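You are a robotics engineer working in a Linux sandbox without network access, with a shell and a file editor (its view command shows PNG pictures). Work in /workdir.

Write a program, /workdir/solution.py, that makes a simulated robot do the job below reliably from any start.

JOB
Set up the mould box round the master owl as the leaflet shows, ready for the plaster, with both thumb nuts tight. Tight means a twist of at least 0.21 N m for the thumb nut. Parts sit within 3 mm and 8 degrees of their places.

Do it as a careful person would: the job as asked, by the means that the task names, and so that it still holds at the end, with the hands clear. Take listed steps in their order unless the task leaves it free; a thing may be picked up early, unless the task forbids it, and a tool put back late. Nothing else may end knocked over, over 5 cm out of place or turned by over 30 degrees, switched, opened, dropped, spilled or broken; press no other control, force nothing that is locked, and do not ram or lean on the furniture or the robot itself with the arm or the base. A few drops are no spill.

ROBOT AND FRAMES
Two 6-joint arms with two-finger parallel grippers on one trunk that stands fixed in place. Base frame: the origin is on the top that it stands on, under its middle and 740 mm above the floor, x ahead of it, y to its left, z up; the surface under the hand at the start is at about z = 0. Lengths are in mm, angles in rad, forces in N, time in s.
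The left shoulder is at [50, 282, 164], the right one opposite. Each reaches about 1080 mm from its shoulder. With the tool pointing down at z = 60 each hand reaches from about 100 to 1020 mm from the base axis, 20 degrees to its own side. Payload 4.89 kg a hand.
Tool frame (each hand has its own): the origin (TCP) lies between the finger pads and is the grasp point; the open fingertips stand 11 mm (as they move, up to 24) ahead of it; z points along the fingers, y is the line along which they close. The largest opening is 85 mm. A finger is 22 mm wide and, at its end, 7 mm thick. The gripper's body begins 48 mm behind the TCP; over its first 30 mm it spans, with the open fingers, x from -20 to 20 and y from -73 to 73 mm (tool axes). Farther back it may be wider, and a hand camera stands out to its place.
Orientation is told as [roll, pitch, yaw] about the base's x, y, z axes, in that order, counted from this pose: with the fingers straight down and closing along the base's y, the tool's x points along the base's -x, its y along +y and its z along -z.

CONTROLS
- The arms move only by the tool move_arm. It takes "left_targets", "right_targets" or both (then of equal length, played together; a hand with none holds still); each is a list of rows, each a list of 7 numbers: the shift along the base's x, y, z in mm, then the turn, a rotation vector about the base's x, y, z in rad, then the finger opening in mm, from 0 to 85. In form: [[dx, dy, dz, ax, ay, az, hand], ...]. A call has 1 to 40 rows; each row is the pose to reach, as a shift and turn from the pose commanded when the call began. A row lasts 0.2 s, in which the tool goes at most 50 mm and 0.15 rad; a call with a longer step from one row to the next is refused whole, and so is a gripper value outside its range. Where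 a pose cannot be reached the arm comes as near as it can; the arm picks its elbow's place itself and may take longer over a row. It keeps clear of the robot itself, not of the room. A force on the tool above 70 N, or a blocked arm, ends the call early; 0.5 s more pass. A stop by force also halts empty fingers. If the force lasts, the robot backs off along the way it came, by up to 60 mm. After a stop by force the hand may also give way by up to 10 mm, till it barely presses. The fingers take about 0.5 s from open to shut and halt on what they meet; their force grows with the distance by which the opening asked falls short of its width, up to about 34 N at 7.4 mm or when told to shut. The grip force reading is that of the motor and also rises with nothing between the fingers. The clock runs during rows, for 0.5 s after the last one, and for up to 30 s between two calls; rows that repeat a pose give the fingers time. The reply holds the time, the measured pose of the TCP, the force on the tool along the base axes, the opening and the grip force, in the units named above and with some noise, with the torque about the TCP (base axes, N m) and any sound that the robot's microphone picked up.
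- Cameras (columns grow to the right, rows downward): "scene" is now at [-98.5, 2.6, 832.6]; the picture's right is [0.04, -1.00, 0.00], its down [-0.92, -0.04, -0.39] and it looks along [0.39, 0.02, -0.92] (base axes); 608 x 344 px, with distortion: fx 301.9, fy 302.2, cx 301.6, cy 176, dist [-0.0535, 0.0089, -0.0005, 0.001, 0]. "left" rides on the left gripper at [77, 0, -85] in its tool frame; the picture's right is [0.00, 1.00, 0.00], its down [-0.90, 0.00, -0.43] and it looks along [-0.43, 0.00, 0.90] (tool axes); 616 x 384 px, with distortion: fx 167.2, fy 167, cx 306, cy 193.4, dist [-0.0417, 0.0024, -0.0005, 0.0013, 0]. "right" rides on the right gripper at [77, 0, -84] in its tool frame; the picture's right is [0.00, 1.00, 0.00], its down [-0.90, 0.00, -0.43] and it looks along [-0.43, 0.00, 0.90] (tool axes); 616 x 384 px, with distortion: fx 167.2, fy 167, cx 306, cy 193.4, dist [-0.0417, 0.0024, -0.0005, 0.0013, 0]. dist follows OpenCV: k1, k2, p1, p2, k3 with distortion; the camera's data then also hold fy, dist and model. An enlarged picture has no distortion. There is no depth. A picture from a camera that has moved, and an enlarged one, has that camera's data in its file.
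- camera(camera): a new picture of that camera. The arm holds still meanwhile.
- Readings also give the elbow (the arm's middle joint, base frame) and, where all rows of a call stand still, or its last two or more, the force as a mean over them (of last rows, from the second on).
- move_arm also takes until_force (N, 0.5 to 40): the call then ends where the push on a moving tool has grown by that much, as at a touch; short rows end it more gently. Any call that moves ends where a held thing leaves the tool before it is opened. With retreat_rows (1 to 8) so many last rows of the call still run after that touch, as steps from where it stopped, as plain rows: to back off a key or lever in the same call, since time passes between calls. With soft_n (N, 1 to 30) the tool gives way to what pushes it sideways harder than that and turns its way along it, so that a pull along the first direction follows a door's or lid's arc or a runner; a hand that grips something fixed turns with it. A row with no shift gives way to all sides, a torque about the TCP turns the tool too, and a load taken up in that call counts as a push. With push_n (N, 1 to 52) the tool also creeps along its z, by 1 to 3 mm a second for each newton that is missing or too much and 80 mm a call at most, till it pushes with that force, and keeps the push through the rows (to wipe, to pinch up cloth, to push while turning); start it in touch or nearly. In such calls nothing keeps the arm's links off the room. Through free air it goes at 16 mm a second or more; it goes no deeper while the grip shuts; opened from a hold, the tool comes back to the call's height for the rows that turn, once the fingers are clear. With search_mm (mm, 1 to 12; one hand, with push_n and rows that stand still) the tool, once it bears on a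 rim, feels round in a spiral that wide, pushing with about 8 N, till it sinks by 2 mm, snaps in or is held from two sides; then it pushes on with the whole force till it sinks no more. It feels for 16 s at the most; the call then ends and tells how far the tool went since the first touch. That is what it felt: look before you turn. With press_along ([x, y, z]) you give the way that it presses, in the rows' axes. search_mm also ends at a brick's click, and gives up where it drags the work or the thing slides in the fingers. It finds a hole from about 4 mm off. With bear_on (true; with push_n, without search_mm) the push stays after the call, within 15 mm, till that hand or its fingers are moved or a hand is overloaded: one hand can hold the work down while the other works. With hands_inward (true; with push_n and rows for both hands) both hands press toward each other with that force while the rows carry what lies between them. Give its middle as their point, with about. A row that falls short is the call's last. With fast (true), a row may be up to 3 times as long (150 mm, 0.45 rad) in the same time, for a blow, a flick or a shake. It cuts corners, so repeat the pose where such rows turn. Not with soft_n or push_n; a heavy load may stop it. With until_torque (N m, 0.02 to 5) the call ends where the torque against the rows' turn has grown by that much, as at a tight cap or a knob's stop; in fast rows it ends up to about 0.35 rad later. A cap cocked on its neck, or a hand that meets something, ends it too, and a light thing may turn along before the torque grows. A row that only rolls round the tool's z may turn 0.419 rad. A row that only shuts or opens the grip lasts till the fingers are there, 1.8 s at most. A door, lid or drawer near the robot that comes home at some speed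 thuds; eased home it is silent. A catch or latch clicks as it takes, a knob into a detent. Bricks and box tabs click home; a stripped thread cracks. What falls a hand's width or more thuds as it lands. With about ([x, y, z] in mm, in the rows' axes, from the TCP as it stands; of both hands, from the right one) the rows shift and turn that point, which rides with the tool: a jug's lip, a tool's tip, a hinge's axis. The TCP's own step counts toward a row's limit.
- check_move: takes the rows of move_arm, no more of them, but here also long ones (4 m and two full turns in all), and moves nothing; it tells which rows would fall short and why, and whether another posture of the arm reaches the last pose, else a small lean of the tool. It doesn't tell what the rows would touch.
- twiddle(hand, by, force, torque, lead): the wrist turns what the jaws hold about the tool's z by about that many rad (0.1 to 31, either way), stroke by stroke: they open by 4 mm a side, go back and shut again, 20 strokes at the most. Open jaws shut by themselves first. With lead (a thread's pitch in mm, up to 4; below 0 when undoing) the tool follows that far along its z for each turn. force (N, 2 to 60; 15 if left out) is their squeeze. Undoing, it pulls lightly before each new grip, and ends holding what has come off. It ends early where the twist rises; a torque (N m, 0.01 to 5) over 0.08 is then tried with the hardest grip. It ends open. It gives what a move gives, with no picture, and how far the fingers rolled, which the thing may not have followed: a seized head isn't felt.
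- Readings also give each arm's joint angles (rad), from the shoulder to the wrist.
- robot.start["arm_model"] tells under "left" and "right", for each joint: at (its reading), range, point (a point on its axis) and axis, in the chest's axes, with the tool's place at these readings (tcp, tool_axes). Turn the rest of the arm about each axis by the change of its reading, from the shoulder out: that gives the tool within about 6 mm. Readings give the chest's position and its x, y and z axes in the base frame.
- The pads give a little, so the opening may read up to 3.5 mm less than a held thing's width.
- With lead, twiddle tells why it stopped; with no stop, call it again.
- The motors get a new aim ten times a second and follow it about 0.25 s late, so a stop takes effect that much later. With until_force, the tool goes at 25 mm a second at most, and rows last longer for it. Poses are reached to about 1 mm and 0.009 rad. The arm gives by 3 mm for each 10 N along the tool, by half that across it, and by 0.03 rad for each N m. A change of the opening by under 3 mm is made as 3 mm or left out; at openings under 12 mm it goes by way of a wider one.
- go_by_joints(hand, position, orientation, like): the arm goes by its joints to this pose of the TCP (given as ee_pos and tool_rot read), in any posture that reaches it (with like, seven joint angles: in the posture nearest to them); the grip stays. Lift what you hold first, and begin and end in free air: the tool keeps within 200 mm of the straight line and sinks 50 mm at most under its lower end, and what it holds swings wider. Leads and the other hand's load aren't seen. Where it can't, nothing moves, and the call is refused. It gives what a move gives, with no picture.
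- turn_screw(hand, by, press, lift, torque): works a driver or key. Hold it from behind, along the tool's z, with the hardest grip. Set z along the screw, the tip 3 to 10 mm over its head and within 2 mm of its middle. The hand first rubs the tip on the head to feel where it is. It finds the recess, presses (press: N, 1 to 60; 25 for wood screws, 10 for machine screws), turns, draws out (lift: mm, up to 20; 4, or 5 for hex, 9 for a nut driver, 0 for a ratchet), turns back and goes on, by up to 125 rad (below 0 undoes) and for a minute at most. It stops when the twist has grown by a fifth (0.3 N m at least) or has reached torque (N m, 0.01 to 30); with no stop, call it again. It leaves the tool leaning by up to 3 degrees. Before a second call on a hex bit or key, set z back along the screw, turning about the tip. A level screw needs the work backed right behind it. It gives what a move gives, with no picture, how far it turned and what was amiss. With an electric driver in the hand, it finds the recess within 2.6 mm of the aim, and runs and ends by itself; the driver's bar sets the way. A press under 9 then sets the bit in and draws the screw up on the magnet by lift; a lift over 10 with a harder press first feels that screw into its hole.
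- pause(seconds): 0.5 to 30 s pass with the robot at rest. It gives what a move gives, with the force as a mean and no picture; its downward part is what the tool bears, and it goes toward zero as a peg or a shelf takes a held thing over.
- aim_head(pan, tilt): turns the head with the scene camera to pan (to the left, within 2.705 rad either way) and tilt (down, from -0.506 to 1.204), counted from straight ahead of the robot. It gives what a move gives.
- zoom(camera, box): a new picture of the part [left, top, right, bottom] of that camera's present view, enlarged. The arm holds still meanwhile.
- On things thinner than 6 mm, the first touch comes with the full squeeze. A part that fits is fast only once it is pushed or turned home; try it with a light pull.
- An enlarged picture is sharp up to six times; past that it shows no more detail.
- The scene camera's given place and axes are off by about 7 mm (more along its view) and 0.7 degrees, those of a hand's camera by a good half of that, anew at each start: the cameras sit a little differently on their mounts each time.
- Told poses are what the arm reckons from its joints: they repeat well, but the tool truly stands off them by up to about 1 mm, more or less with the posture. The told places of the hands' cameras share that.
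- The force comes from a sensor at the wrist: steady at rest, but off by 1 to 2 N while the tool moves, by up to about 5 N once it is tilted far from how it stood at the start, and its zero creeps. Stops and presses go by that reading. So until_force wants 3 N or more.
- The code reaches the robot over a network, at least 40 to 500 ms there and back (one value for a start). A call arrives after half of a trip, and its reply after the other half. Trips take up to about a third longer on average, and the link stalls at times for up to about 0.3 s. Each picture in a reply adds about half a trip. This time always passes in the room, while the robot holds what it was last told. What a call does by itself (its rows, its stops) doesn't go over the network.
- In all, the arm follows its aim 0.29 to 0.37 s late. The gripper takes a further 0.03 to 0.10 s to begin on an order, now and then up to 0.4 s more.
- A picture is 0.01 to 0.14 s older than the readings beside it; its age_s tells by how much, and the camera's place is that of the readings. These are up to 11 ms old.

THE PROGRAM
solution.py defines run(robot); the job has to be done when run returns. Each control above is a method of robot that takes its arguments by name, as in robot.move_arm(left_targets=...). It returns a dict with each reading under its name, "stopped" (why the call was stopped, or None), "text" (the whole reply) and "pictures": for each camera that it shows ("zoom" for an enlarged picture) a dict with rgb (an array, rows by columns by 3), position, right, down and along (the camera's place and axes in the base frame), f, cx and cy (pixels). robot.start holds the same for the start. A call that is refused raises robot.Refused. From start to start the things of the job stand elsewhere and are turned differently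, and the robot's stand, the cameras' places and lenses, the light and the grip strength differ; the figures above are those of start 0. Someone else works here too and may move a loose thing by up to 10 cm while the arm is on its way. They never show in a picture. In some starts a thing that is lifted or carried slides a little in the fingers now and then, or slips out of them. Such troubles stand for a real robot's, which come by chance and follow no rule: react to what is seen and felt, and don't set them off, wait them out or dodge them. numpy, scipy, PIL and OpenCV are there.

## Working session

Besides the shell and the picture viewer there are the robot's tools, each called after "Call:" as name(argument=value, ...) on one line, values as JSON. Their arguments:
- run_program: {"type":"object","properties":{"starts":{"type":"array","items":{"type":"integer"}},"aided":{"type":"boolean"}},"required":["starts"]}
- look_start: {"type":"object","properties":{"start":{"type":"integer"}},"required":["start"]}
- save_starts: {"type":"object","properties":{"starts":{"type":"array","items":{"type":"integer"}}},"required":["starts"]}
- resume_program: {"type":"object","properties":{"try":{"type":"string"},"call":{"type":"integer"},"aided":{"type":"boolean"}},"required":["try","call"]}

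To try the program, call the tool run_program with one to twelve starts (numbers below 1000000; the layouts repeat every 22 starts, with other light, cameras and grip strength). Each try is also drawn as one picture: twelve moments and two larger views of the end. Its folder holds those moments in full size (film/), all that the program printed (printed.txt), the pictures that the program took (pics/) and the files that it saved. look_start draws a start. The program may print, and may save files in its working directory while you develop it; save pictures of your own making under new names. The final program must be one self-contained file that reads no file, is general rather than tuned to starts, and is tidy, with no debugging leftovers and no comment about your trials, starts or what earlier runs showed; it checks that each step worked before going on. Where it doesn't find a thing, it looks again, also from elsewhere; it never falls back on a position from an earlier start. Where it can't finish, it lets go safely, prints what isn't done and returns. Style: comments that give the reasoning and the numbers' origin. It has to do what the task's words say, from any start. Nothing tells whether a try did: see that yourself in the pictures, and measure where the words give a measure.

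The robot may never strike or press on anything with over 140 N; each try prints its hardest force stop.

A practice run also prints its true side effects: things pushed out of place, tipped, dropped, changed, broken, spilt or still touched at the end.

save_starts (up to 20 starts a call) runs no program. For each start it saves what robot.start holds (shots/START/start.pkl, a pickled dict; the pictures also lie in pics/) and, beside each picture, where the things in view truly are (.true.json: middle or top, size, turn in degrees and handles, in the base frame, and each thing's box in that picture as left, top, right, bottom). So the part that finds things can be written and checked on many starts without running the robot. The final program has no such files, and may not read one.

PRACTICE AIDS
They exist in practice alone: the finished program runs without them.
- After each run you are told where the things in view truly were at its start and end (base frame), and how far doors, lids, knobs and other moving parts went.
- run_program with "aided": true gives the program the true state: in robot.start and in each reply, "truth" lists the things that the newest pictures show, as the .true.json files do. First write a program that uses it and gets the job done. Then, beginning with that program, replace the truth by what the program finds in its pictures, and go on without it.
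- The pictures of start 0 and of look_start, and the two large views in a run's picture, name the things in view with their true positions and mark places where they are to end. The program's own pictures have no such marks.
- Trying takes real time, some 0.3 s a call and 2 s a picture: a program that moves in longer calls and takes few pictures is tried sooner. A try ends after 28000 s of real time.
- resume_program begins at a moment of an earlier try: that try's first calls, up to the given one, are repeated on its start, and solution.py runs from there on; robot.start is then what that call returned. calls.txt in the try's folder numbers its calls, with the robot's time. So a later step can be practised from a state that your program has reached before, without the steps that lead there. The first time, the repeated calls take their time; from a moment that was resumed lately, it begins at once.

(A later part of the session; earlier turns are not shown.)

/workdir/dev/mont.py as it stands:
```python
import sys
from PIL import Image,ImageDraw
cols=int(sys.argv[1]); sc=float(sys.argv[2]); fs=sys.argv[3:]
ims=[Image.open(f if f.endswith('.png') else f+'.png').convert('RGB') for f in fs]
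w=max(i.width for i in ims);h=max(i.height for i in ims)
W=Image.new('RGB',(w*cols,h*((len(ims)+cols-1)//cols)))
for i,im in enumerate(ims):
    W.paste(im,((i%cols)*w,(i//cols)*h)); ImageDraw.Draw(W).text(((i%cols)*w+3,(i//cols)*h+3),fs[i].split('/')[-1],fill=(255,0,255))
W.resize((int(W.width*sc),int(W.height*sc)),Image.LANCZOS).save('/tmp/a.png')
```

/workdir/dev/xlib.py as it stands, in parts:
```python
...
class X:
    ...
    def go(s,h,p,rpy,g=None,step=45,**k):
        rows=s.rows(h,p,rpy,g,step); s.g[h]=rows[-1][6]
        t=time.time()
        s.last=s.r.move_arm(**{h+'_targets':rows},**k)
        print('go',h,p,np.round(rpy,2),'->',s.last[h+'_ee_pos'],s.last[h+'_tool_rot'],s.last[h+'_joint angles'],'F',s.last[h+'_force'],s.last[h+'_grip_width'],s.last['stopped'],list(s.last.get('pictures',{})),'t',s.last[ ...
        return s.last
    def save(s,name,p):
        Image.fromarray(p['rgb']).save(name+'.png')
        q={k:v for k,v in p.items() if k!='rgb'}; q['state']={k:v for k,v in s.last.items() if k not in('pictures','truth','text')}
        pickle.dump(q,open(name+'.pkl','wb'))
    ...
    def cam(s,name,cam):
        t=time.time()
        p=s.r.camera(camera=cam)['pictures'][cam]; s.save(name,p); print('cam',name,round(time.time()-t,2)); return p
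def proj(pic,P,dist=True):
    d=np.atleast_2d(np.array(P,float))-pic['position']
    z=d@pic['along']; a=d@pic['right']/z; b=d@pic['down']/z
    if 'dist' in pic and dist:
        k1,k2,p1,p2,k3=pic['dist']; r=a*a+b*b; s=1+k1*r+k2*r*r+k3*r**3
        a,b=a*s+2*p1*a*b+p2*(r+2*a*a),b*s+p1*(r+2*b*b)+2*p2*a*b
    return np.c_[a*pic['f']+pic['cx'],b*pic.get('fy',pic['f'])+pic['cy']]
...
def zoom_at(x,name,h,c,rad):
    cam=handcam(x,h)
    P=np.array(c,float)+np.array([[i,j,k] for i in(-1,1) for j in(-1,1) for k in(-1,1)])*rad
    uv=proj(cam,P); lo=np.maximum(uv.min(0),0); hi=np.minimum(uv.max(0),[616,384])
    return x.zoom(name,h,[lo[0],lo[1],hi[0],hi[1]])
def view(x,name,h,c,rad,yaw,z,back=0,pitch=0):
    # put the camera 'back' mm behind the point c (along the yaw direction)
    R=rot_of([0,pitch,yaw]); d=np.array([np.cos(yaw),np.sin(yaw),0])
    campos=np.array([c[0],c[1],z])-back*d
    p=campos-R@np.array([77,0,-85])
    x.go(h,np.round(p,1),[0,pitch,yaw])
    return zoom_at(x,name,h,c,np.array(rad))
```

```bash
cd /workdir/runs/004*; python3 ../../dev/mont.py 3 1 base0 base0a base0b base1 base1a base1b base2 base2a base2b; cp /tmp/a.png /tmp/b.png;  python3 ../../dev/mont.py 3 1 half0 half1 owl0 owl2 stud0 stud1 plug0 plug1 claw0 claw1 nut1 rack1
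```

```text
(no output)
```

View /tmp/b.png

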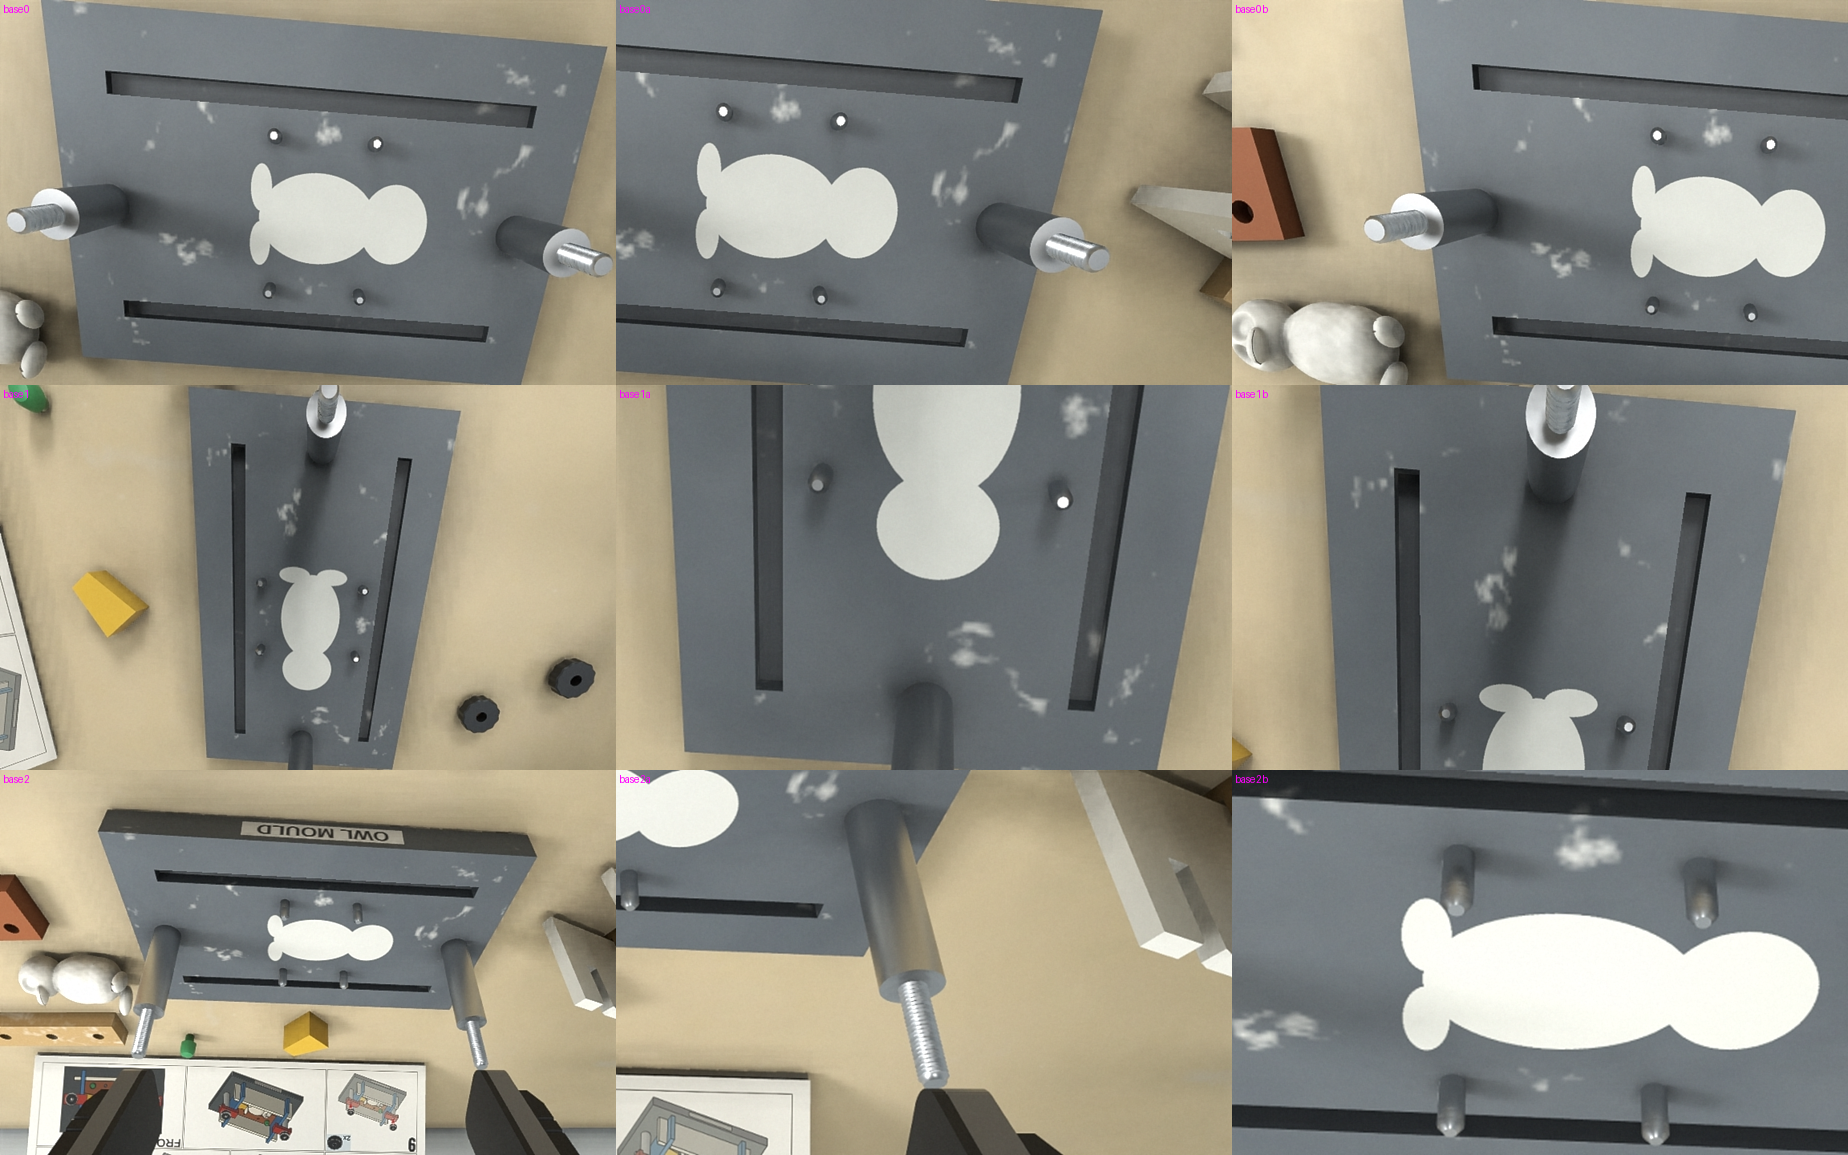

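View /tmp/a.png

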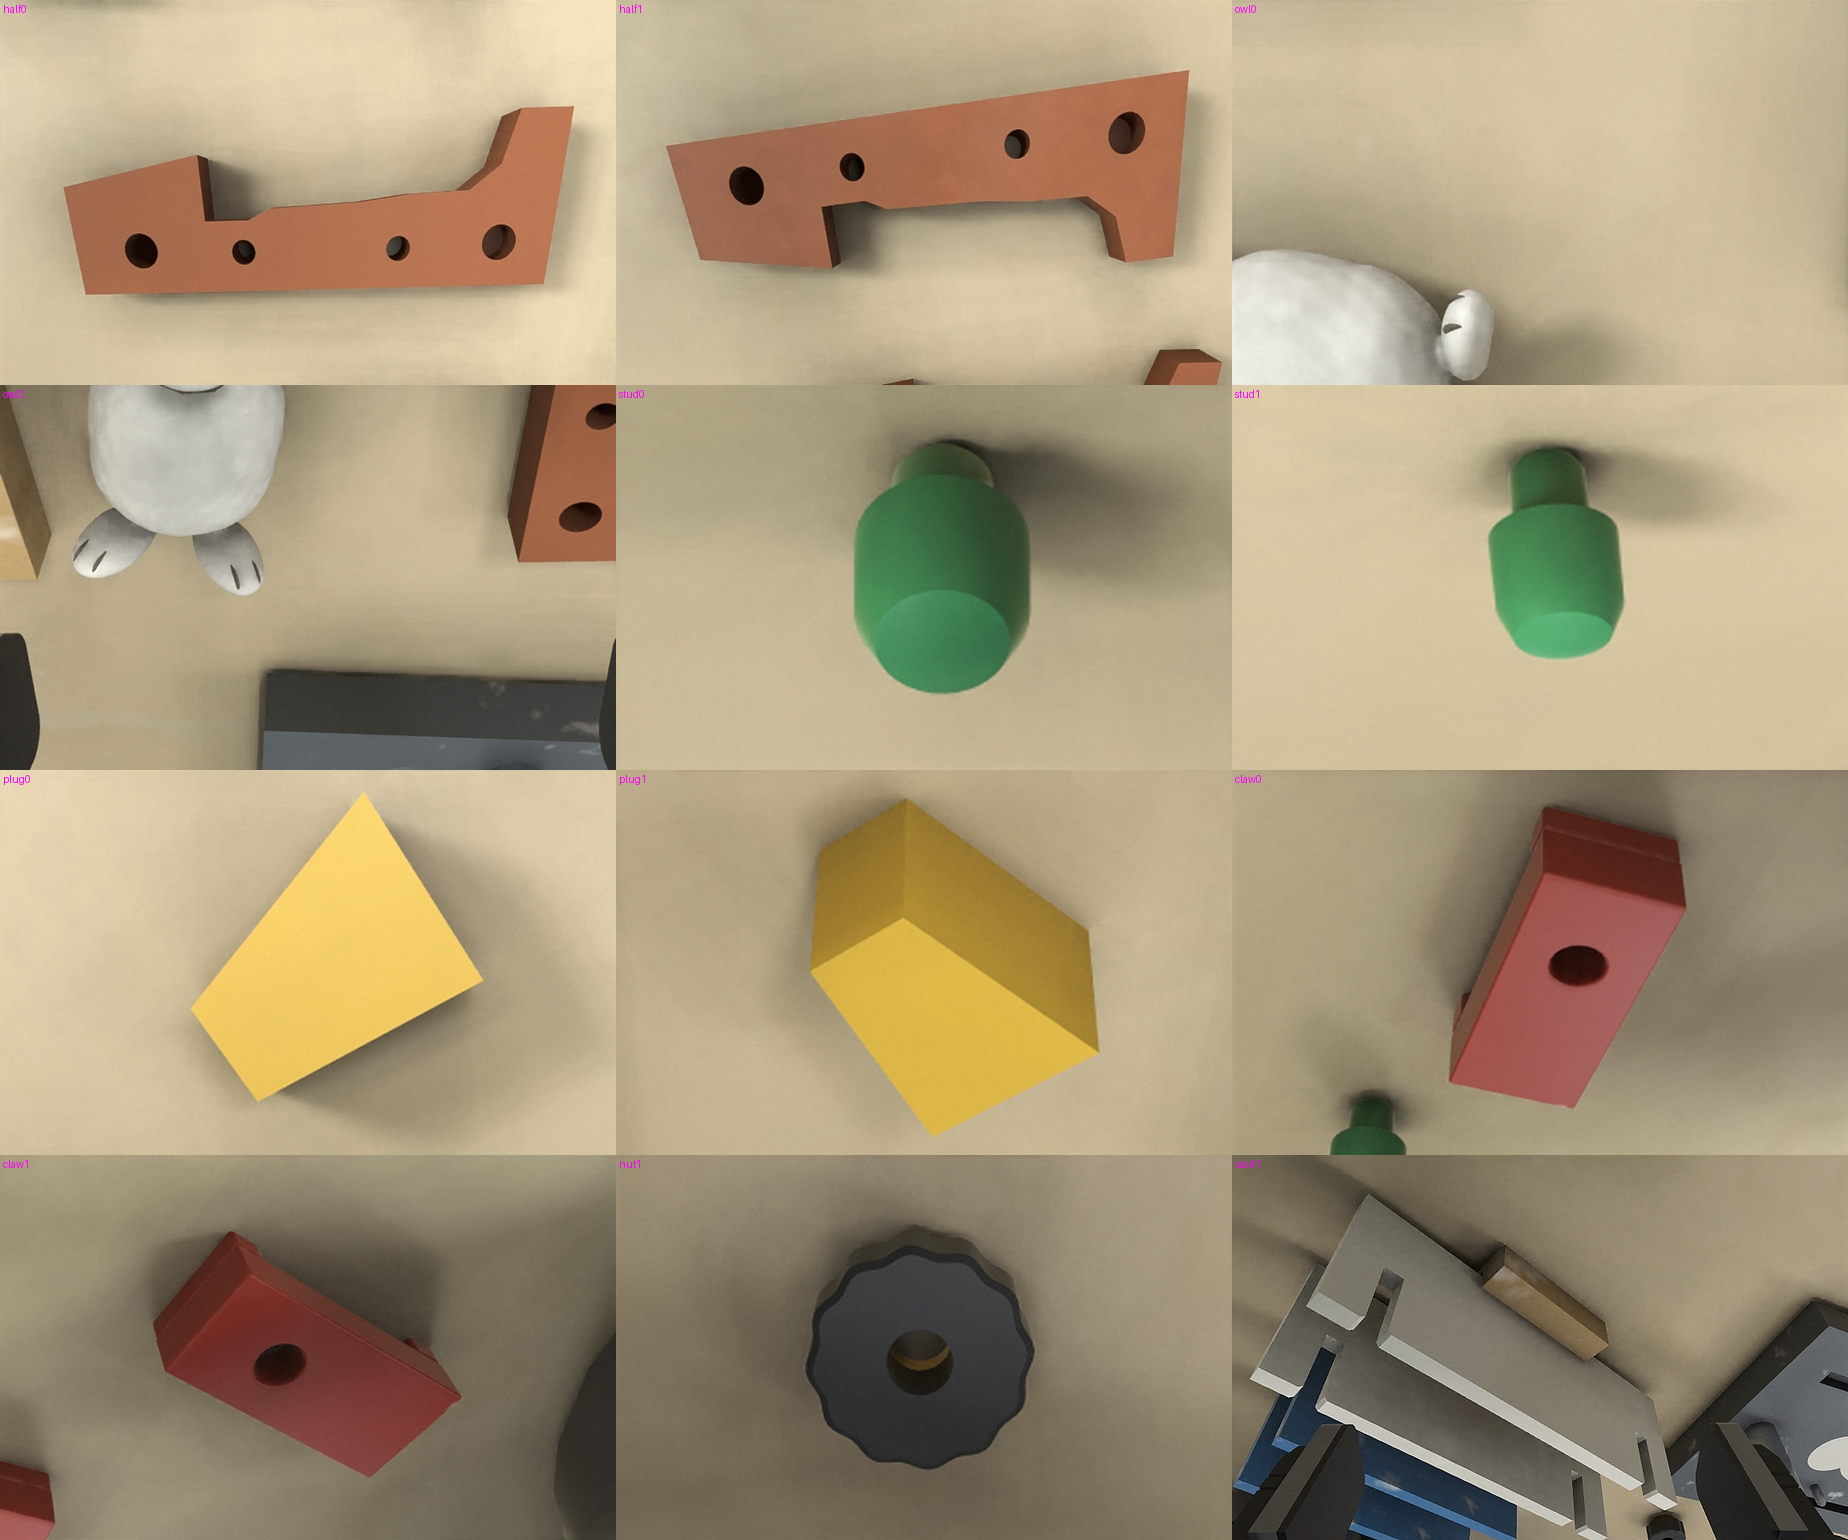

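```bash
cd /workdir/dev; cat > top.py <<'EOF'
import sys,pickle,cv2,numpy as np
from xlib import *
W=[]
for s in range(12):
    d=pickle.load(open(f'../shots/{s}/start.pkl','rb')); p=d['pictures']['scene']
    xs=np.arange(900,-300,-4.);ys=np.arange(850,-850,-4.)
    X_,Y_=np.meshgrid(xs,ys,indexing='ij')
    uv=proj(p,np.c_[X_.ravel(),Y_.ravel(),0*X_.ravel()]).astype(np.float32).reshape(*X_.shape,2)
    im=cv2.remap(p['rgb'],uv[...,0],uv[...,1],cv2.INTER_LINEAR)
    for v in range(-200,900,200): cv2.line(im,(0,(900-v)//4),(425,(900-v)//4),(255,0,255) if v==0 else (0,160,0),1)
    for v in range(-800,850,200): cv2.line(im,((850-v)//4,0),((850-v)//4,300),(255,0,255) if v==0 else (0,160,0),1)
    W.append(im)
Image.fromarray(np.vstack([np.hstack(W[i*4:i*4+4]) for i in range(3)])).save('/tmp/b.png')
EOF
python3 top.py
cat > e3.py <<'EOF'
def run(robot):
    x=X(robot); pi=np.pi
    # gripper from the side, seen by the other hand
    x.go('left',[380,150,300],[0,0,0],g=85)
    x.go('right',[400,-200,300],[0,0,pi/2])
    x.go('right',[380,-150,380],[0,-1.1,pi/2])
    zoom_at(x,'g0','right',[360,150,380],np.array([110,10,110]))
    x.go('left',[380,150,300],[0,0,-pi/2],g=85)
    zoom_at(x,'g1','right',[380,150,380],np.array([110,10,110]))
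    x.go('left',[380,150,300],[0,0,-pi/2],g=30);x.go('left',[380,150,300],[0,0,-pi/2],g=30)
    zoom_at(x,'g2','right',[380,150,380],np.array([110,10,110]))
    x.go('left',[380,150,300],[0,0,pi/2],g=8);x.go('left',[380,150,300],[0,0,pi/2],g=8)
    zoom_at(x,'g3','right',[380,150,380],np.array([110,10,110]))
    x.go('left',[450,400,340],[0,0,0])
    x.go('right',[400,-200,300],[0,0,pi/2])
    x.go('right',[400,-150,250],[0,0,0])
    x.go('right',[420,-130,150],[0,-.7,0])
    x.cam('lf','right')
    zoom_at(x,'lf0','right',[600,-150,45],np.array([30,60,35]))
    zoom_at(x,'lf1','right',[600,-20,45],np.array([30,60,35]))
    x.go('right',[400,-150,250],[0,0,0])
    t=[t for t in x.cam('c','right') and robot.camera(camera='scene')['truth'] if 'owl' in t['name']][0]
    c=t['centre'];print(t)
    view(x,'owl0','right',c,[28,48,3],0,190,0)
    view(x,'owl1','right',c,[28,48,20],0,100,170,-.75)
    x.go('right',[350,-150,250],[0,0,pi/2])
    view(x,'owl2','right',c,[28,48,20],pi/2,110,190,-.7)
    x.go('right',[350,-150,250],[0,0,pi/2])
    x.go('right',[300,-150,250],[0,0,pi*.9])
    x.go('right',[220,-240,50],[0,-.8,pi*.9])
    zoom_at(x,'claw2','right',[77,-210,9],np.array([30,30,9]))
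    zoom_at(x,'claw3','right',[112,-291,9],np.array([30,30,9]))
    zoom_at(x,'nut2','right',[98,123,9],np.array([18,18,9]))
    x.go('right',[300,-150,250],[0,-.8,pi*.9])
    x.cam('mast','right')
    zoom_at(x,'mast0','right',[-60,0,100],np.array([80,80,110]))
    # settling and small corrections
    x.go('right',[300,-150,250],[0,0,pi*.5])
    for i in range(3):
        r=robot.pause(seconds=.5);print('pause',r['right_ee_pos'],r['right_tool_rot'])
    for d in [.2,.2,.2,-.2,-.2,-.2,.5,-.5,1,-1,0,0]:
        r=robot.move_arm(right_targets=[[d,0,0,0,0,0,85]]);print('step',d,r['right_ee_pos'],r['right_tool_rot'],r['right_force'])
    for d in [40,-40,40,-40]:
        r=robot.move_arm(right_targets=[[d,0,0,0,0,0,85]]);print('step',d,r['right_ee_pos'],r['right_tool_rot'])
    for d in [40,-40,40,-40]:
        r=robot.move_arm(right_targets=[[0,0,d*f,0,0,0,85] for f in (.5,.9,1,1,1)]);print('zstep',d,r['right_ee_pos'],r['right_tool_rot'])
EOF
cat xlib.py e3.py > ../solution.py
```

```text
(no output)
```

Call:
run_program(starts=[0], aided=true)

```text
start 0: the program ran to its end; ended at 77 s after 62 calls; force stops 0; side effects: none; picture: runs/005_start0/film.png
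truly, at the start (base frame, mm): mould base middle [301.0, 74.0, 57.0], turned -94.0 degrees; long mould board middle [295.0, 342.0, 41.0], turned -115.0 degrees; short mould board middle [212.0, 380.0, 37.0], turned -115.0 degrees; long mould board middle [337.0, 322.0, 41.0], turned -115.0 degrees; short mould board middle [253.0, 361.0, 37.0], turned -115.0 degrees; clay bed half middle [216.0, -210.0, 8.0], turned -83.0 degrees; clay bed half middle [285.0, -185.0, 8.0], turned -89.0 degrees; master owl middle [355.0, -113.0, 19.0], turned 82.0 degrees; pouring plug middle [445.0, 65.0, 13.0], turned 127.0 degrees; register stud middle [40.0, -158.0, 12.0], turned -24.0 degrees; register stud middle [502.0, -321.0, 12.0], turned -68.0 degrees; register stud middle [376.0, -366.0, 12.0], turned 93.0 degrees; register stud middle [467.0, -50.0, 12.0], turned -55.0 degrees; clamp claw middle [112.0, -291.0, 9.0], turned 42.0 degrees; clamp claw middle [77.0, -210.0, 9.0], turned -37.0 degrees; thumb nut middle [98.0, 123.0, 9.0], turned -179.0 degrees
truly, at the end (base frame, mm): mould base middle [301.0, 74.0, 57.0], turned -94.0 degrees; long mould board middle [295.0, 342.0, 41.0], turned -115.0 degrees; short mould board middle [212.0, 380.0, 37.0], turned -115.0 degrees; long mould board middle [337.0, 322.0, 41.0], turned -115.0 degrees; short mould board middle [253.0, 361.0, 37.0], turned -115.0 degrees; clay bed half middle [216.0, -210.0, 8.0], turned -83.0 degrees; clay bed half middle [285.0, -185.0, 8.0], turned -89.0 degrees; master owl middle [355.0, -113.0, 19.0], turned 82.0 degrees; pouring plug middle [445.0, 65.0, 13.0], turned 127.0 degrees; register stud middle [40.0, -158.0, 12.0], turned -24.0 degrees; register stud middle [502.0, -321.0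, 12.0], turned -68.0 degrees; register stud middle [376.0, -366.0, 12.0], turned 93.0 degrees; register stud middle [467.0, -50.0, 12.0], turned -55.0 degrees; clamp claw middle [112.0, -291.0, 9.0], turned 42.0 degrees; clamp claw middle [77.0, -210.0, 9.0], turned -37.0 degrees; thumb nut middle [98.0, 123.0, 9.0], turned -179.0 degrees
] [0.   0.   1.57] -> [349.6, -149.9, 249.9] [0.002, 0.003, 1.571] [0.407, -0.26, 0.0, 2.044, 1.778, 1.574, -1.164] F [-0.7, -0.3, 0.1] 85.3 None [] t 41.1 1.19
go right [300, -150, 250] [0.   0.   2.83] -> [300.5, -150.2, 249.3] [0.002, 0.007, 2.827] [0.468, -0.361, 0.0, 2.114, 1.756, 1.576, -2.361] F [-0.3, -0.2, -0.1] 85.3 None [] t 43.6 1.38
go right [220, -240, 50] [ 0.   -0.8   2.83] -> [219.4, -240.4, 50.2] [-0.007, -0.806, 2.833] [-0.028, -0.002, 0.0, 2.447, 1.66, 1.363, -2.943] F [-0.8, 2.3, -1.3] 85.3 None [] t 45.6 1.32
zoom claw2 2140.5 0.57
zoom claw3 1652.5 0.65
zoom nut2 2189.6 0.67
go right [300, -150, 250] [ 0.   -0.8   2.83] -> [300.4, -149.0, 250.2] [0.009, -0.796, 2.824] [0.201, -0.028, 0.0, 1.864, 1.107, 1.218, -2.765] F [-1.0, 2.6, -1.5] 85.3 None [] t 48.4 1.23
cam mast 0.76
zoom mast0 733.9 0.77
go right [300, -150, 250] [0.   0.   1.57] -> [300.5, -150.4, 250.3] [-0.003, -0.003, 1.567] [0.461, -0.365, 0.0, 2.114, 1.754, 1.569, -1.107] F [-0.4, 0.1, 0.0] 85.3 None [] t 51.9 1.76
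pause [300.5, -150.3, 250.2] [-0.002, -0.003, 1.569]
pause [300.5, -150.3, 250.2] [-0.002, -0.003, 1.569]
pause [300.5, -150.3, 250.2] [-0.002, -0.003, 1.569]
step 0.2 [300.5, -150.3, 250.2] [-0.002, -0.003, 1.569] [-0.5, 0.2, 0.4]
step 0.2 [300.5, -150.3, 250.2] [-0.002, -0.003, 1.569] [-0.7, 0.0, 0.1]
step 0.2 [300.5, -150.3, 250.2] [-0.002, -0.003, 1.569] [-0.3, -0.1, 0.4]
step -0.2 [300.5, -150.3, 250.2] [-0.002, -0.003, 1.569] [-0.5, -0.2, 0.4]
step -0.2 [300.5, -150.3, 250.2] [-0.002, -0.003, 1.569] [-0.4, -0.5, 0.1]
step -0.2 [300.5, -150.3, 250.2] [-0.002, -0.003, 1.569] [-0.7, 0.0, 0.1]
step 0.5 [300.5, -150.3, 250.2] [-0.002, -0.003, 1.569] [-0.7, -0.3, 0.1]
step -0.5 [300.5, -150.3, 250.2] [-0.002, -0.003, 1.569] [-0.5, -0.4, 0.1]
step 1 [301.7, -150.4, 250.1] [-0.002, -0.003, 1.569] [-0.2, -0.1, 0.1]
step -1 [300.5, -150.8, 250.1] [-0.002, -0.003, 1.569] [-0.4, -0.3, 0.3]
step 0 [300.6, -150.8, 250.1] [-0.002, -0.003, 1.569] [0.0, -0.1, 0.3]
step 0 [300.6, -150.8, 250.1] [-0.002, -0.003, 1.569] [-0.4, -0.5, 0.0]
step 40 [340.3, -150.3, 249.7] [0.0, -0.003, 1.569]
step -40 [300.6, -151.0, 250.1] [-0.005, -0.003, 1.569]
step 40 [340.2, -151.0, 249.7] [0.0, -0.003, 1.569]
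step -40 [300.4, -150.5, 250.0] [-0.005, -0.004, 1.569]
zstep 40 [300.4, -150.4, 289.7] [-0.002, -0.003, 1.569]
zstep -40 [300.3, -150.5, 249.5] [-0.002, -0.003, 1.569]
zstep 40 [300.3, -150.3, 289.7] [-0.002, -0.003, 1.569]
zstep -40 [300.0, -150.4, 250.1] [-0.002, -0.003, 1.569]
```

View /tmp/b.png

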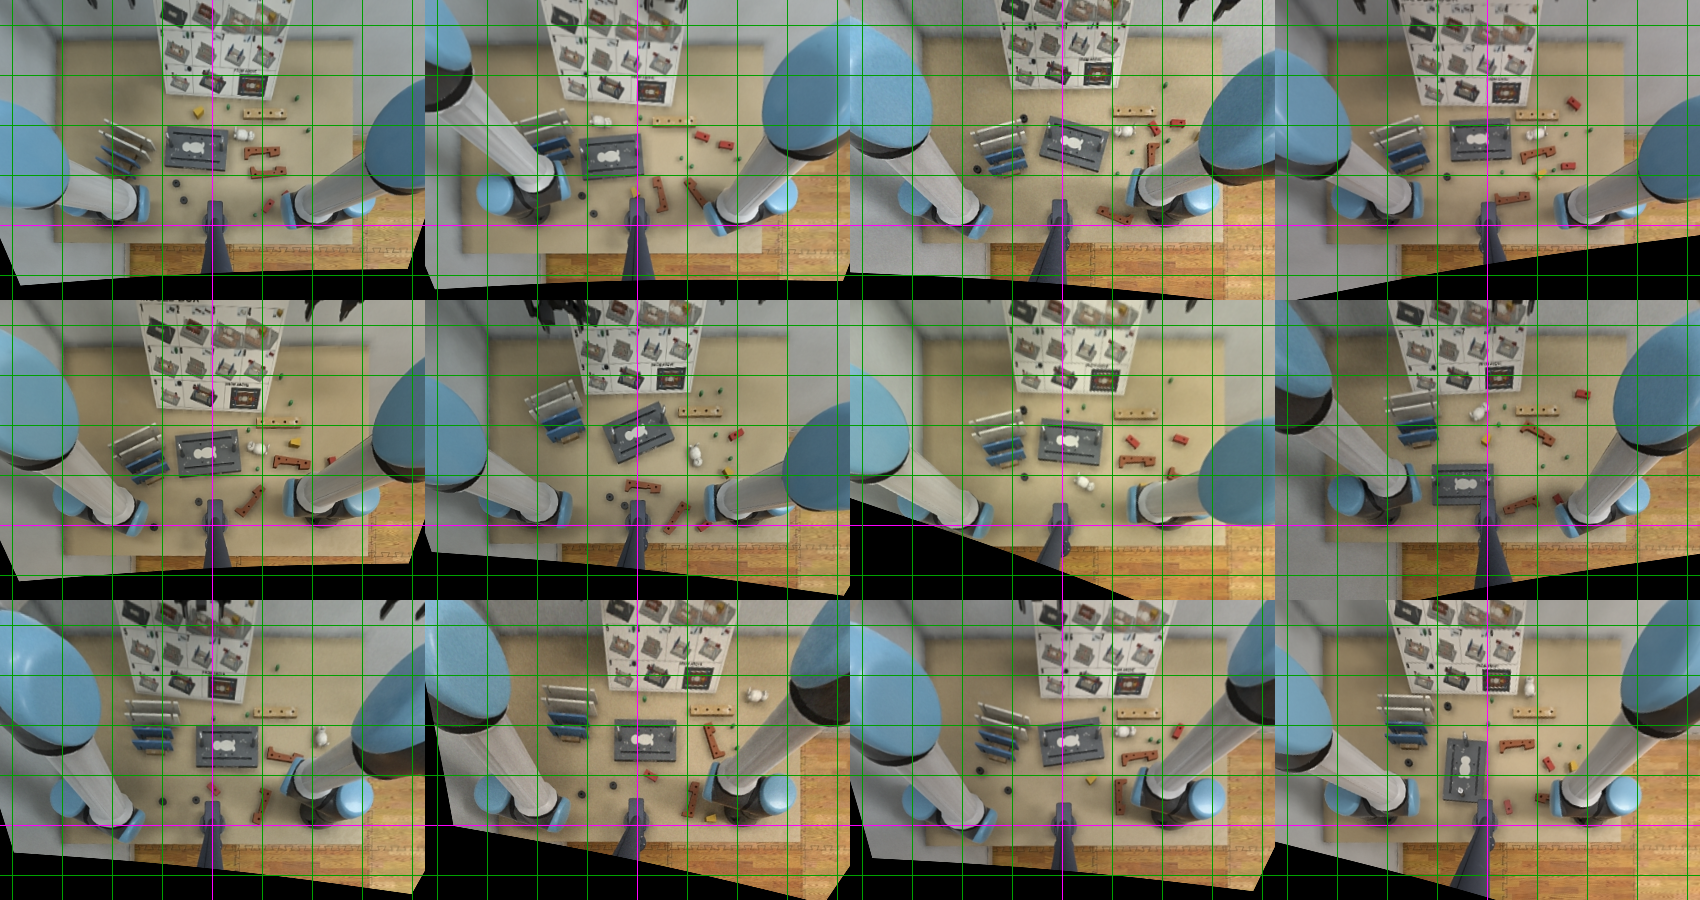

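```bash
cd /workdir/runs/005*; python3 ../../dev/mont.py 3 1 g0 g1 g2 g3 lf0 lf1 owl0 owl1 owl2 claw2 nut2 mast0; grep -n "owl" printed.txt | cut -c1-200; grep "^go" printed.txt | cut -c1-110 | head -12
```

```text
22:{'name': 'master owl', 'centre': [355.0, -113.0, 19.0], 'size': [83.0, 42.0, 39.0], 'yaw': 82.0, 'tilt': 0, 'foot_top_z': [0.0, 39.0]}
24:zoom owl0 889.9 0.68
26:zoom owl1 984.1 0.57
29:zoom owl2 1016.9 0.61
go left [380, 150, 300] [0 0 0] -> [380.0, 149.8, 299.5] [0.002, -0.003, 0.002] [0.377, -0.222, 0.0, 1.888, 1.
go right [400, -200, 300] [0.   0.   1.57] -> [400.2, -200.1, 300.2] [0.0, 0.0, 1.571] [0.237, -0.258, 0.0, 1.
go right [380, -150, 380] [ 0.   -1.1   1.57] -> [380.7, -149.9, 379.8] [-0.003, -1.096, 1.571] [-0.257, -0.45
go left [380, 150, 300] [ 0.    0.   -1.57] -> [380.1, 149.7, 299.8] [0.0, -0.001, -1.57] [0.375, -0.222, 0.0,
go left [380, 150, 300] [ 0.    0.   -1.57] -> [380.0, 150.7, 300.8] [0.0, -0.001, -1.569] [0.374, -0.223, 0.0
go left [380, 150, 300] [ 0.    0.   -1.57] -> [380.1, 149.2, 299.8] [0.0, 0.009, -1.578] [0.38, -0.218, 0.0, 
go left [380, 150, 300] [0.   0.   1.57] -> [379.0, 148.2, 299.8] [-0.007, -0.002, 2.834] [0.384, -0.218, 0.0,
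go left [380, 150, 300] [0.   0.   1.57] -> [379.0, 147.2, 299.8] [-0.007, -0.002, 2.836] [0.386, -0.216, 0.0,
go left [450, 400, 340] [0 0 0] -> [379.0, 147.1, 299.7] [-0.016, -0.005, 2.827] [0.391, -0.213, 0.0, 1.878, 1
go right [400, -200, 300] [0.   0.   1.57] -> [400.0, -200.3, 300.4] [0.0, -0.003, 1.569] [0.234, -0.26, 0.0, 
go right [400, -150, 250] [0 0 0] -> [399.1, -150.0, 249.7] [-0.003, 0.004, 0.002] [0.36, -0.161, 0.0, 1.967, 
go right [420, -130, 150] [ 0.  -0.7  0. ] -> [420.4, -129.7, 150.2] [0.002, -0.703, 0.004] [0.569, 0.023, 0.0
```

View /tmp/a.png

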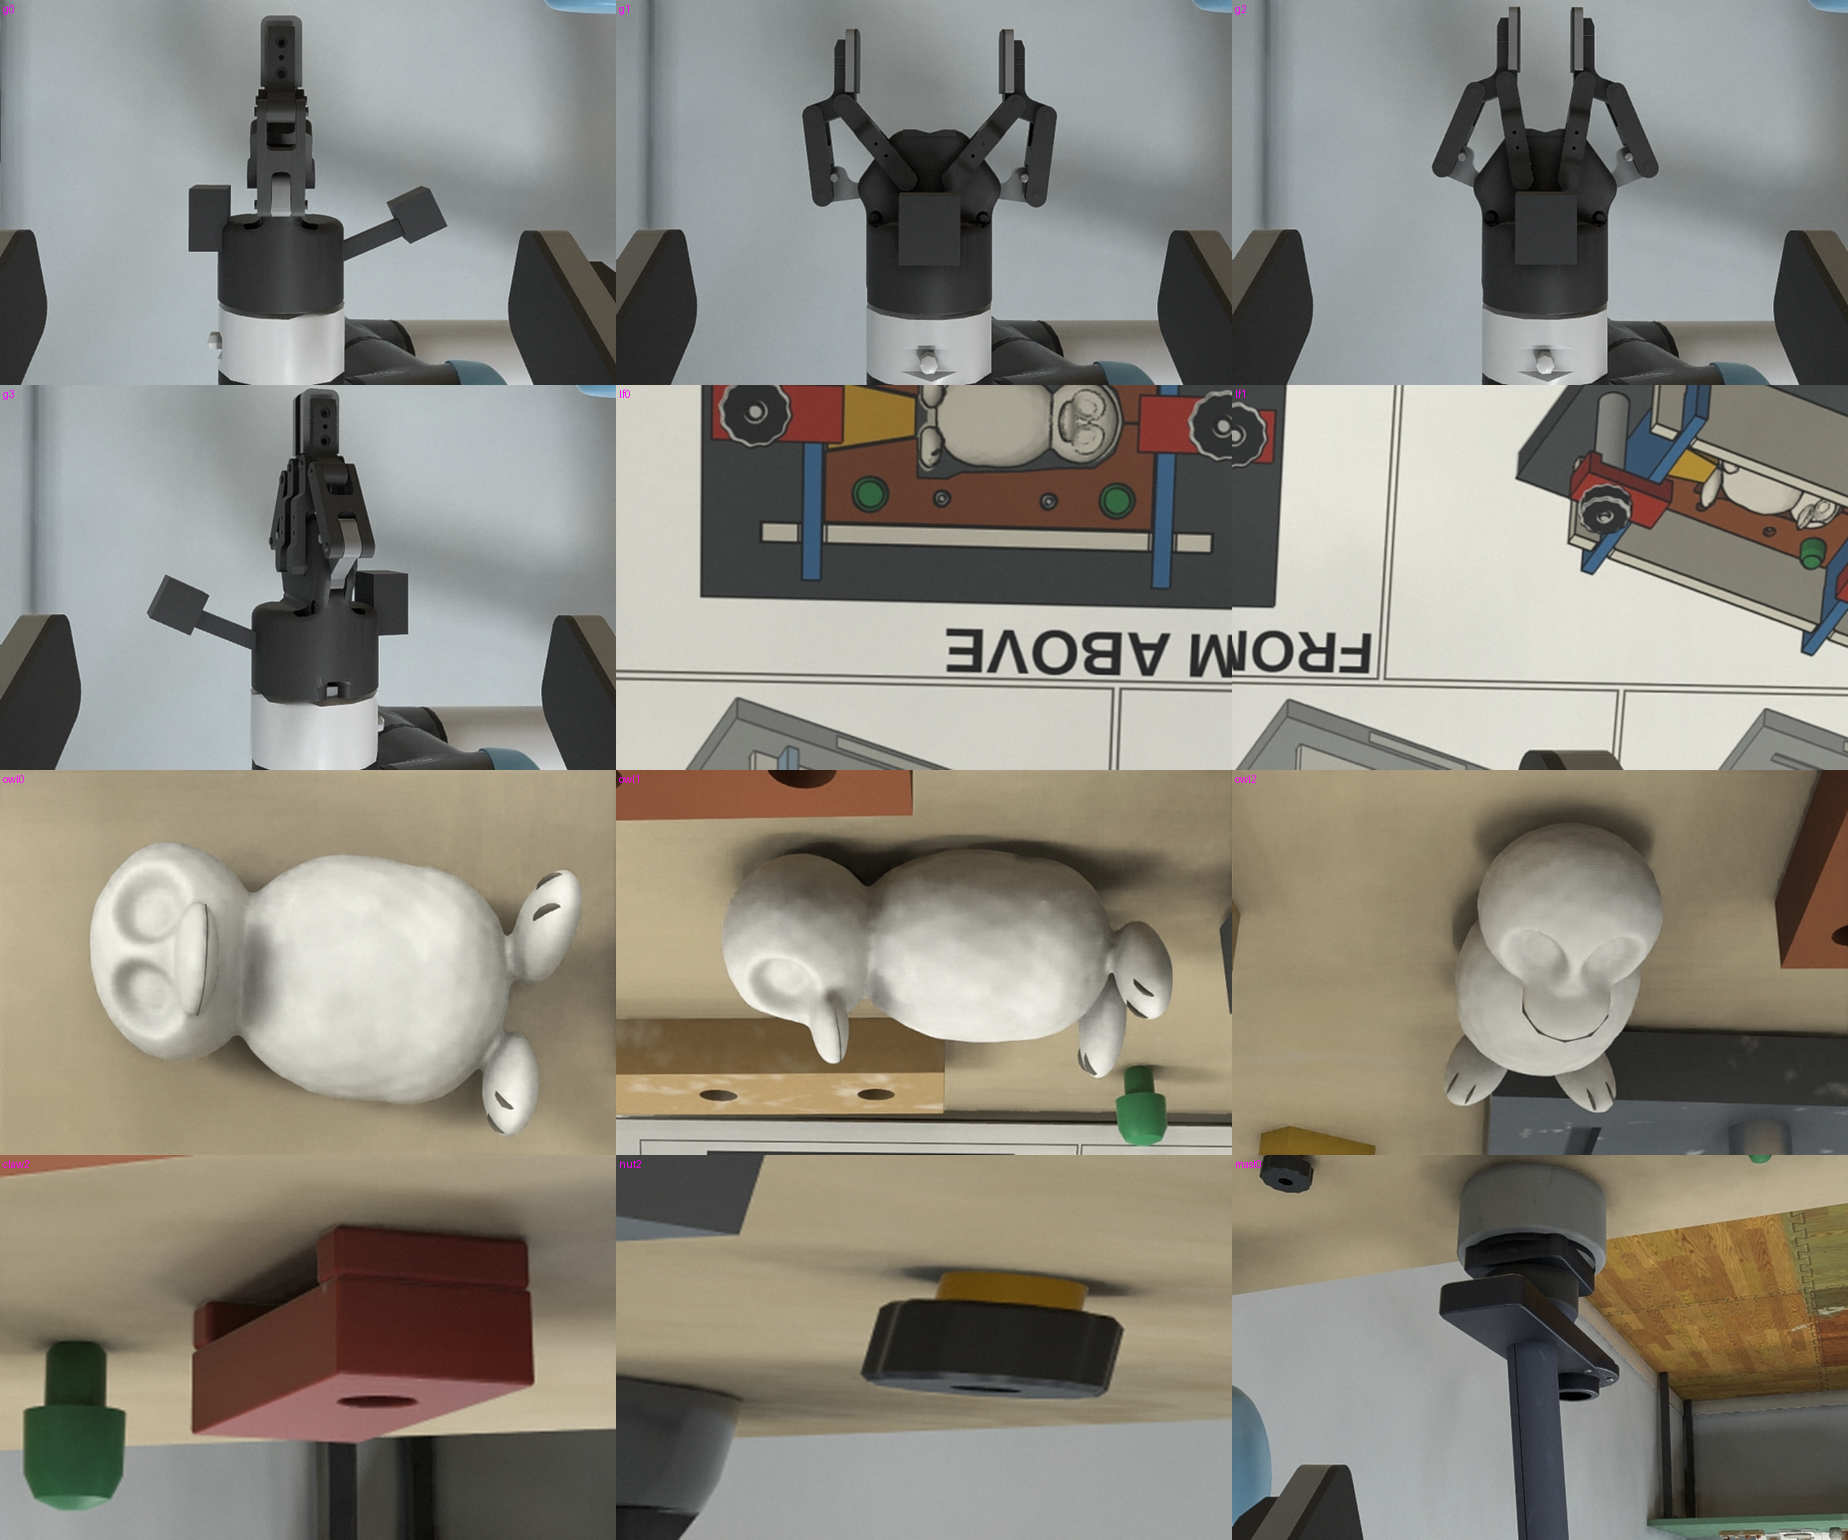

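```bash
cd /workdir/dev; cat > meas.py <<'EOF'
import numpy as np,cv2,pickle
from PIL import Image
from scipy.spatial.transform import Rotation as Rot
from scipy.optimize import least_squares
def T6(v):
    T=np.eye(4);T[:3,3]=v[:3];T[:3,:3]=Rot.from_rotvec(v[3:6]).as_matrix();return T
def flat(x,y,a,z=0): return T6([x,y,z,0,0,a])
def ap(T,P): return np.asarray(P)@T[:3,:3].T+T[:3,3]
class V:
    def __init__(s,run,name):
        s.name=name;q=pickle.load(open(f'../runs/{run}/{name}.pkl','rb'));s.q=q
        s.rgb=np.array(Image.open(f'../runs/{run}/{name}.png').convert('RGB'));s.img=cv2.GaussianBlur(s.rgb.astype(np.float32),(0,0),.7)
        T=np.eye(4);T[:3,:3]=Rot.from_matrix(np.c_[q['right'],q['down'],q['along']]).as_matrix();T[:3,3]=q['position'];s.T=T
    def proj(s,P,C):
        c=ap(np.linalg.inv(s.T@C),P);return c[:,:2]/c[:,2:]*s.q['f']+[s.q['cx'],s.q['cy']]
    def back(s,uv,z,C):
        T=s.T@C;d=np.c_[(np.atleast_2d(uv)-[s.q['cx'],s.q['cy']])/s.q['f'],np.ones(len(np.atleast_2d(uv)))]@T[:3,:3].T
        return T[:3,3]+d*((z-T[2,3])/d[:,2])[:,None]
    def rect(s,T,z,C,ext,res):
        xs=np.arange(ext[0],ext[1],res);ys=np.arange(ext[3],ext[2],-res);X,Y=np.meshgrid(xs,ys)
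        uv=s.proj(ap(T,np.c_[X.ravel(),Y.ravel(),z+0*X.ravel()]),C).astype(np.float32).reshape(*X.shape,2)
        return cv2.remap(s.rgb,uv[...,0],uv[...,1],cv2.INTER_CUBIC)
def search(v,uv,t,reach):
    n=np.c_[-t[:,1],t[:,0]];k=np.arange(-reach-1,reach+2)
    g=(uv[:,None]+k[None,:,None]*n[:,None]).astype(np.float32)
    pr=sum(cv2.remap(v.img,g[...,0]+np.float32(j*t[:,:1]),g[...,1]+np.float32(j*t[:,1:]),cv2.INTER_LINEAR) for j in(-1,0,1))/3
    G=np.linalg.norm(pr[:,2:]-pr[:,:-2],axis=2);kk=k[1:-1]
    b=np.clip((G*np.exp(-.5*(kk/reach)**2)).argmax(1),1,len(kk)-2);i=np.arange(len(uv))
    a,c,d=G[i,b-1],G[i,b],G[i,b+1]
    ok=(c>=a)&(c>=d)&(c>8)&(uv[:,0]>reach+3)&(uv[:,1]>reach+3)&(uv[:,0]<612-reach)&(uv[:,1]<380-reach)
    off=kk[b]+np.clip(.5*(a-d)/(a-2*c+d-1e-6),-.5,.5)
    return uv+off[:,None]*n,n,ok
def seg(a,b,n=12):
    a,b=np.array(a,float),np.array(b,float);f=np.linspace(.1,.9,n)[:,None]
    return np.c_[a+(b-a)*f,np.tile((b-a)/np.linalg.norm(b-a),(n,1))]
def loop(pts,z,n=12): return np.vstack([seg([*pts[i-1],z],[*pts[i],z],n) for i in range(len(pts))])
def ell(x,y,z,a,b=None,n=24,lo=0,hi=2*np.pi,rot=0):
    b=a if b is None else b;t=np.linspace(lo,hi,n,endpoint=False)
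    P=np.c_[a*np.cos(t),b*np.sin(t),0*t];D=np.c_[-a*np.sin(t),b*np.cos(t),0*t];R=Rot.from_rotvec([0,0,rot]).as_matrix()
    return np.c_[P@R.T+[x,y,z],D@R.T/np.linalg.norm(D,axis=1)[:,None]]
def sides(v,C,T,x,y,z0,z1,r0,r1=None,n=8):
    r1=r0 if r1 is None else r1
    e=ap(np.linalg.inv(T),(v.T@C)[:3,3])[:2]-[x,y];d=np.linalg.norm(e);a=np.arctan2(e[1],e[0]);b=np.arccos(min(1,r0/d))
    return np.vstack([seg([x+r0*np.cos(a+s*b),y+r0*np.sin(a+s*b),z0],[x+r1*np.cos(a+s*b),y+r1*np.sin(a+s*b),z1],n) for s in(-1,1)])
def fit(views,p,free,model,reaches,draw=None):
    """model(p,v)->(edges,T,C)"""
    p=dict(p)
    for reach in reaches:
        obs=[]
        for v in views:
            E,T,C=model(p,v);uv=v.proj(ap(T,E[:,:3]),C);t=v.proj(ap(T,E[:,:3]+.1*E[:,3:]),C)-uv;t/=np.linalg.norm(t,axis=1)[:,None]
            obs.append(search(v,uv,t,reach))
        x0=np.array([p[k] for k in free],float)
        def res(x):
            q=dict(p,**dict(zip(free,x)));r=[]
            for v,(m,n,ok) in zip(views,obs):
                E,T,C=model(q,v);r.append((((v.proj(ap(T,E[:,:3]),C)-m)*n).sum(1))[ok])
            return np.concatenate(r+[(x-x0)*.05])
        s=least_squares(res,x0,loss='cauchy',f_scale=max(.4,reach/6),x_scale='jac',max_nfev=15);p.update(zip(free,s.x))
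    print('median px',np.median(abs(s.fun)).round(3),len(s.fun),{k:round(float(p[k]),4 if abs(p[k])<.1 else 2) for k in free})
    if draw:
        ims=[]
        for v in views:
            E,T,C=model(p,v);im=v.rgb.copy()
            for u in v.proj(ap(T,E[:,:3]),C): cv2.circle(im,tuple(int(round(x*8)) for x in np.clip(u,-1e4,1e4)),6,(255,0,255),-1,cv2.LINE_AA,3)
            ims.append(im)
        while len(ims)%3: ims.append(ims[0]*0)
        Image.fromarray(np.vstack([np.hstack(ims[i:i+3]) for i in range(0,len(ims),3)])).save(draw)
    return p
EOF
cat > m1.py <<'EOF'
from meas import *
vs=[V('004_start0',n) for n in 'base0 base0a base0b base1 base1a base1b base2 base2a base2b'.split()]
p=dict(x=301,y=74,a=np.radians(-94),h=18,c0=0,c1=0,c2=0,c3=0,c4=0,c5=0,L=120,W=78)
def CC(p): return T6([p['c%d'%i] for i in range(6)])
def m0(p,v):
    L,W=p['L'],p['W']
    return loop([(L,W),(-L,W),(-L,-W),(L,-W)],p['h'],30),flat(p['x'],p['y'],p['a']),CC(p)
p=fit(vs,p,['x','y','a','h','c0','c1','c3','c4','c5'],m0,[25,20,12,8,5,3],'/tmp/a.png')
pickle.dump(p,open('p_base.pkl','wb'))
im=vs[0].rect(flat(p['x'],p['y'],p['a']),p['h'],CC(p),[-125,125,-80,80],1/6)
for x in range(-120,121,10):
    cv2.line(im,(int((x+125)*6),0),(int((x+125)*6),12 if x%50 else 960),(255,0,255),1)
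for y in range(-70,71,10):
    cv2.line(im,(0,int((80-y)*6)),(12 if y%50 else 1500,int((80-y)*6)),(255,0,255),1)
Image.fromarray(im).save('/tmp/b.png')
EOF
python3 m1.py
```

```text
median px 0.207 449 {'x': 300.68, 'y': 74.2, 'a': -1.64, 'h': 17.8, 'c0': 2.45, 'c1': 0.57, 'c3': 0.0007, 'c4': -0.0116, 'c5': -0.0062}
```

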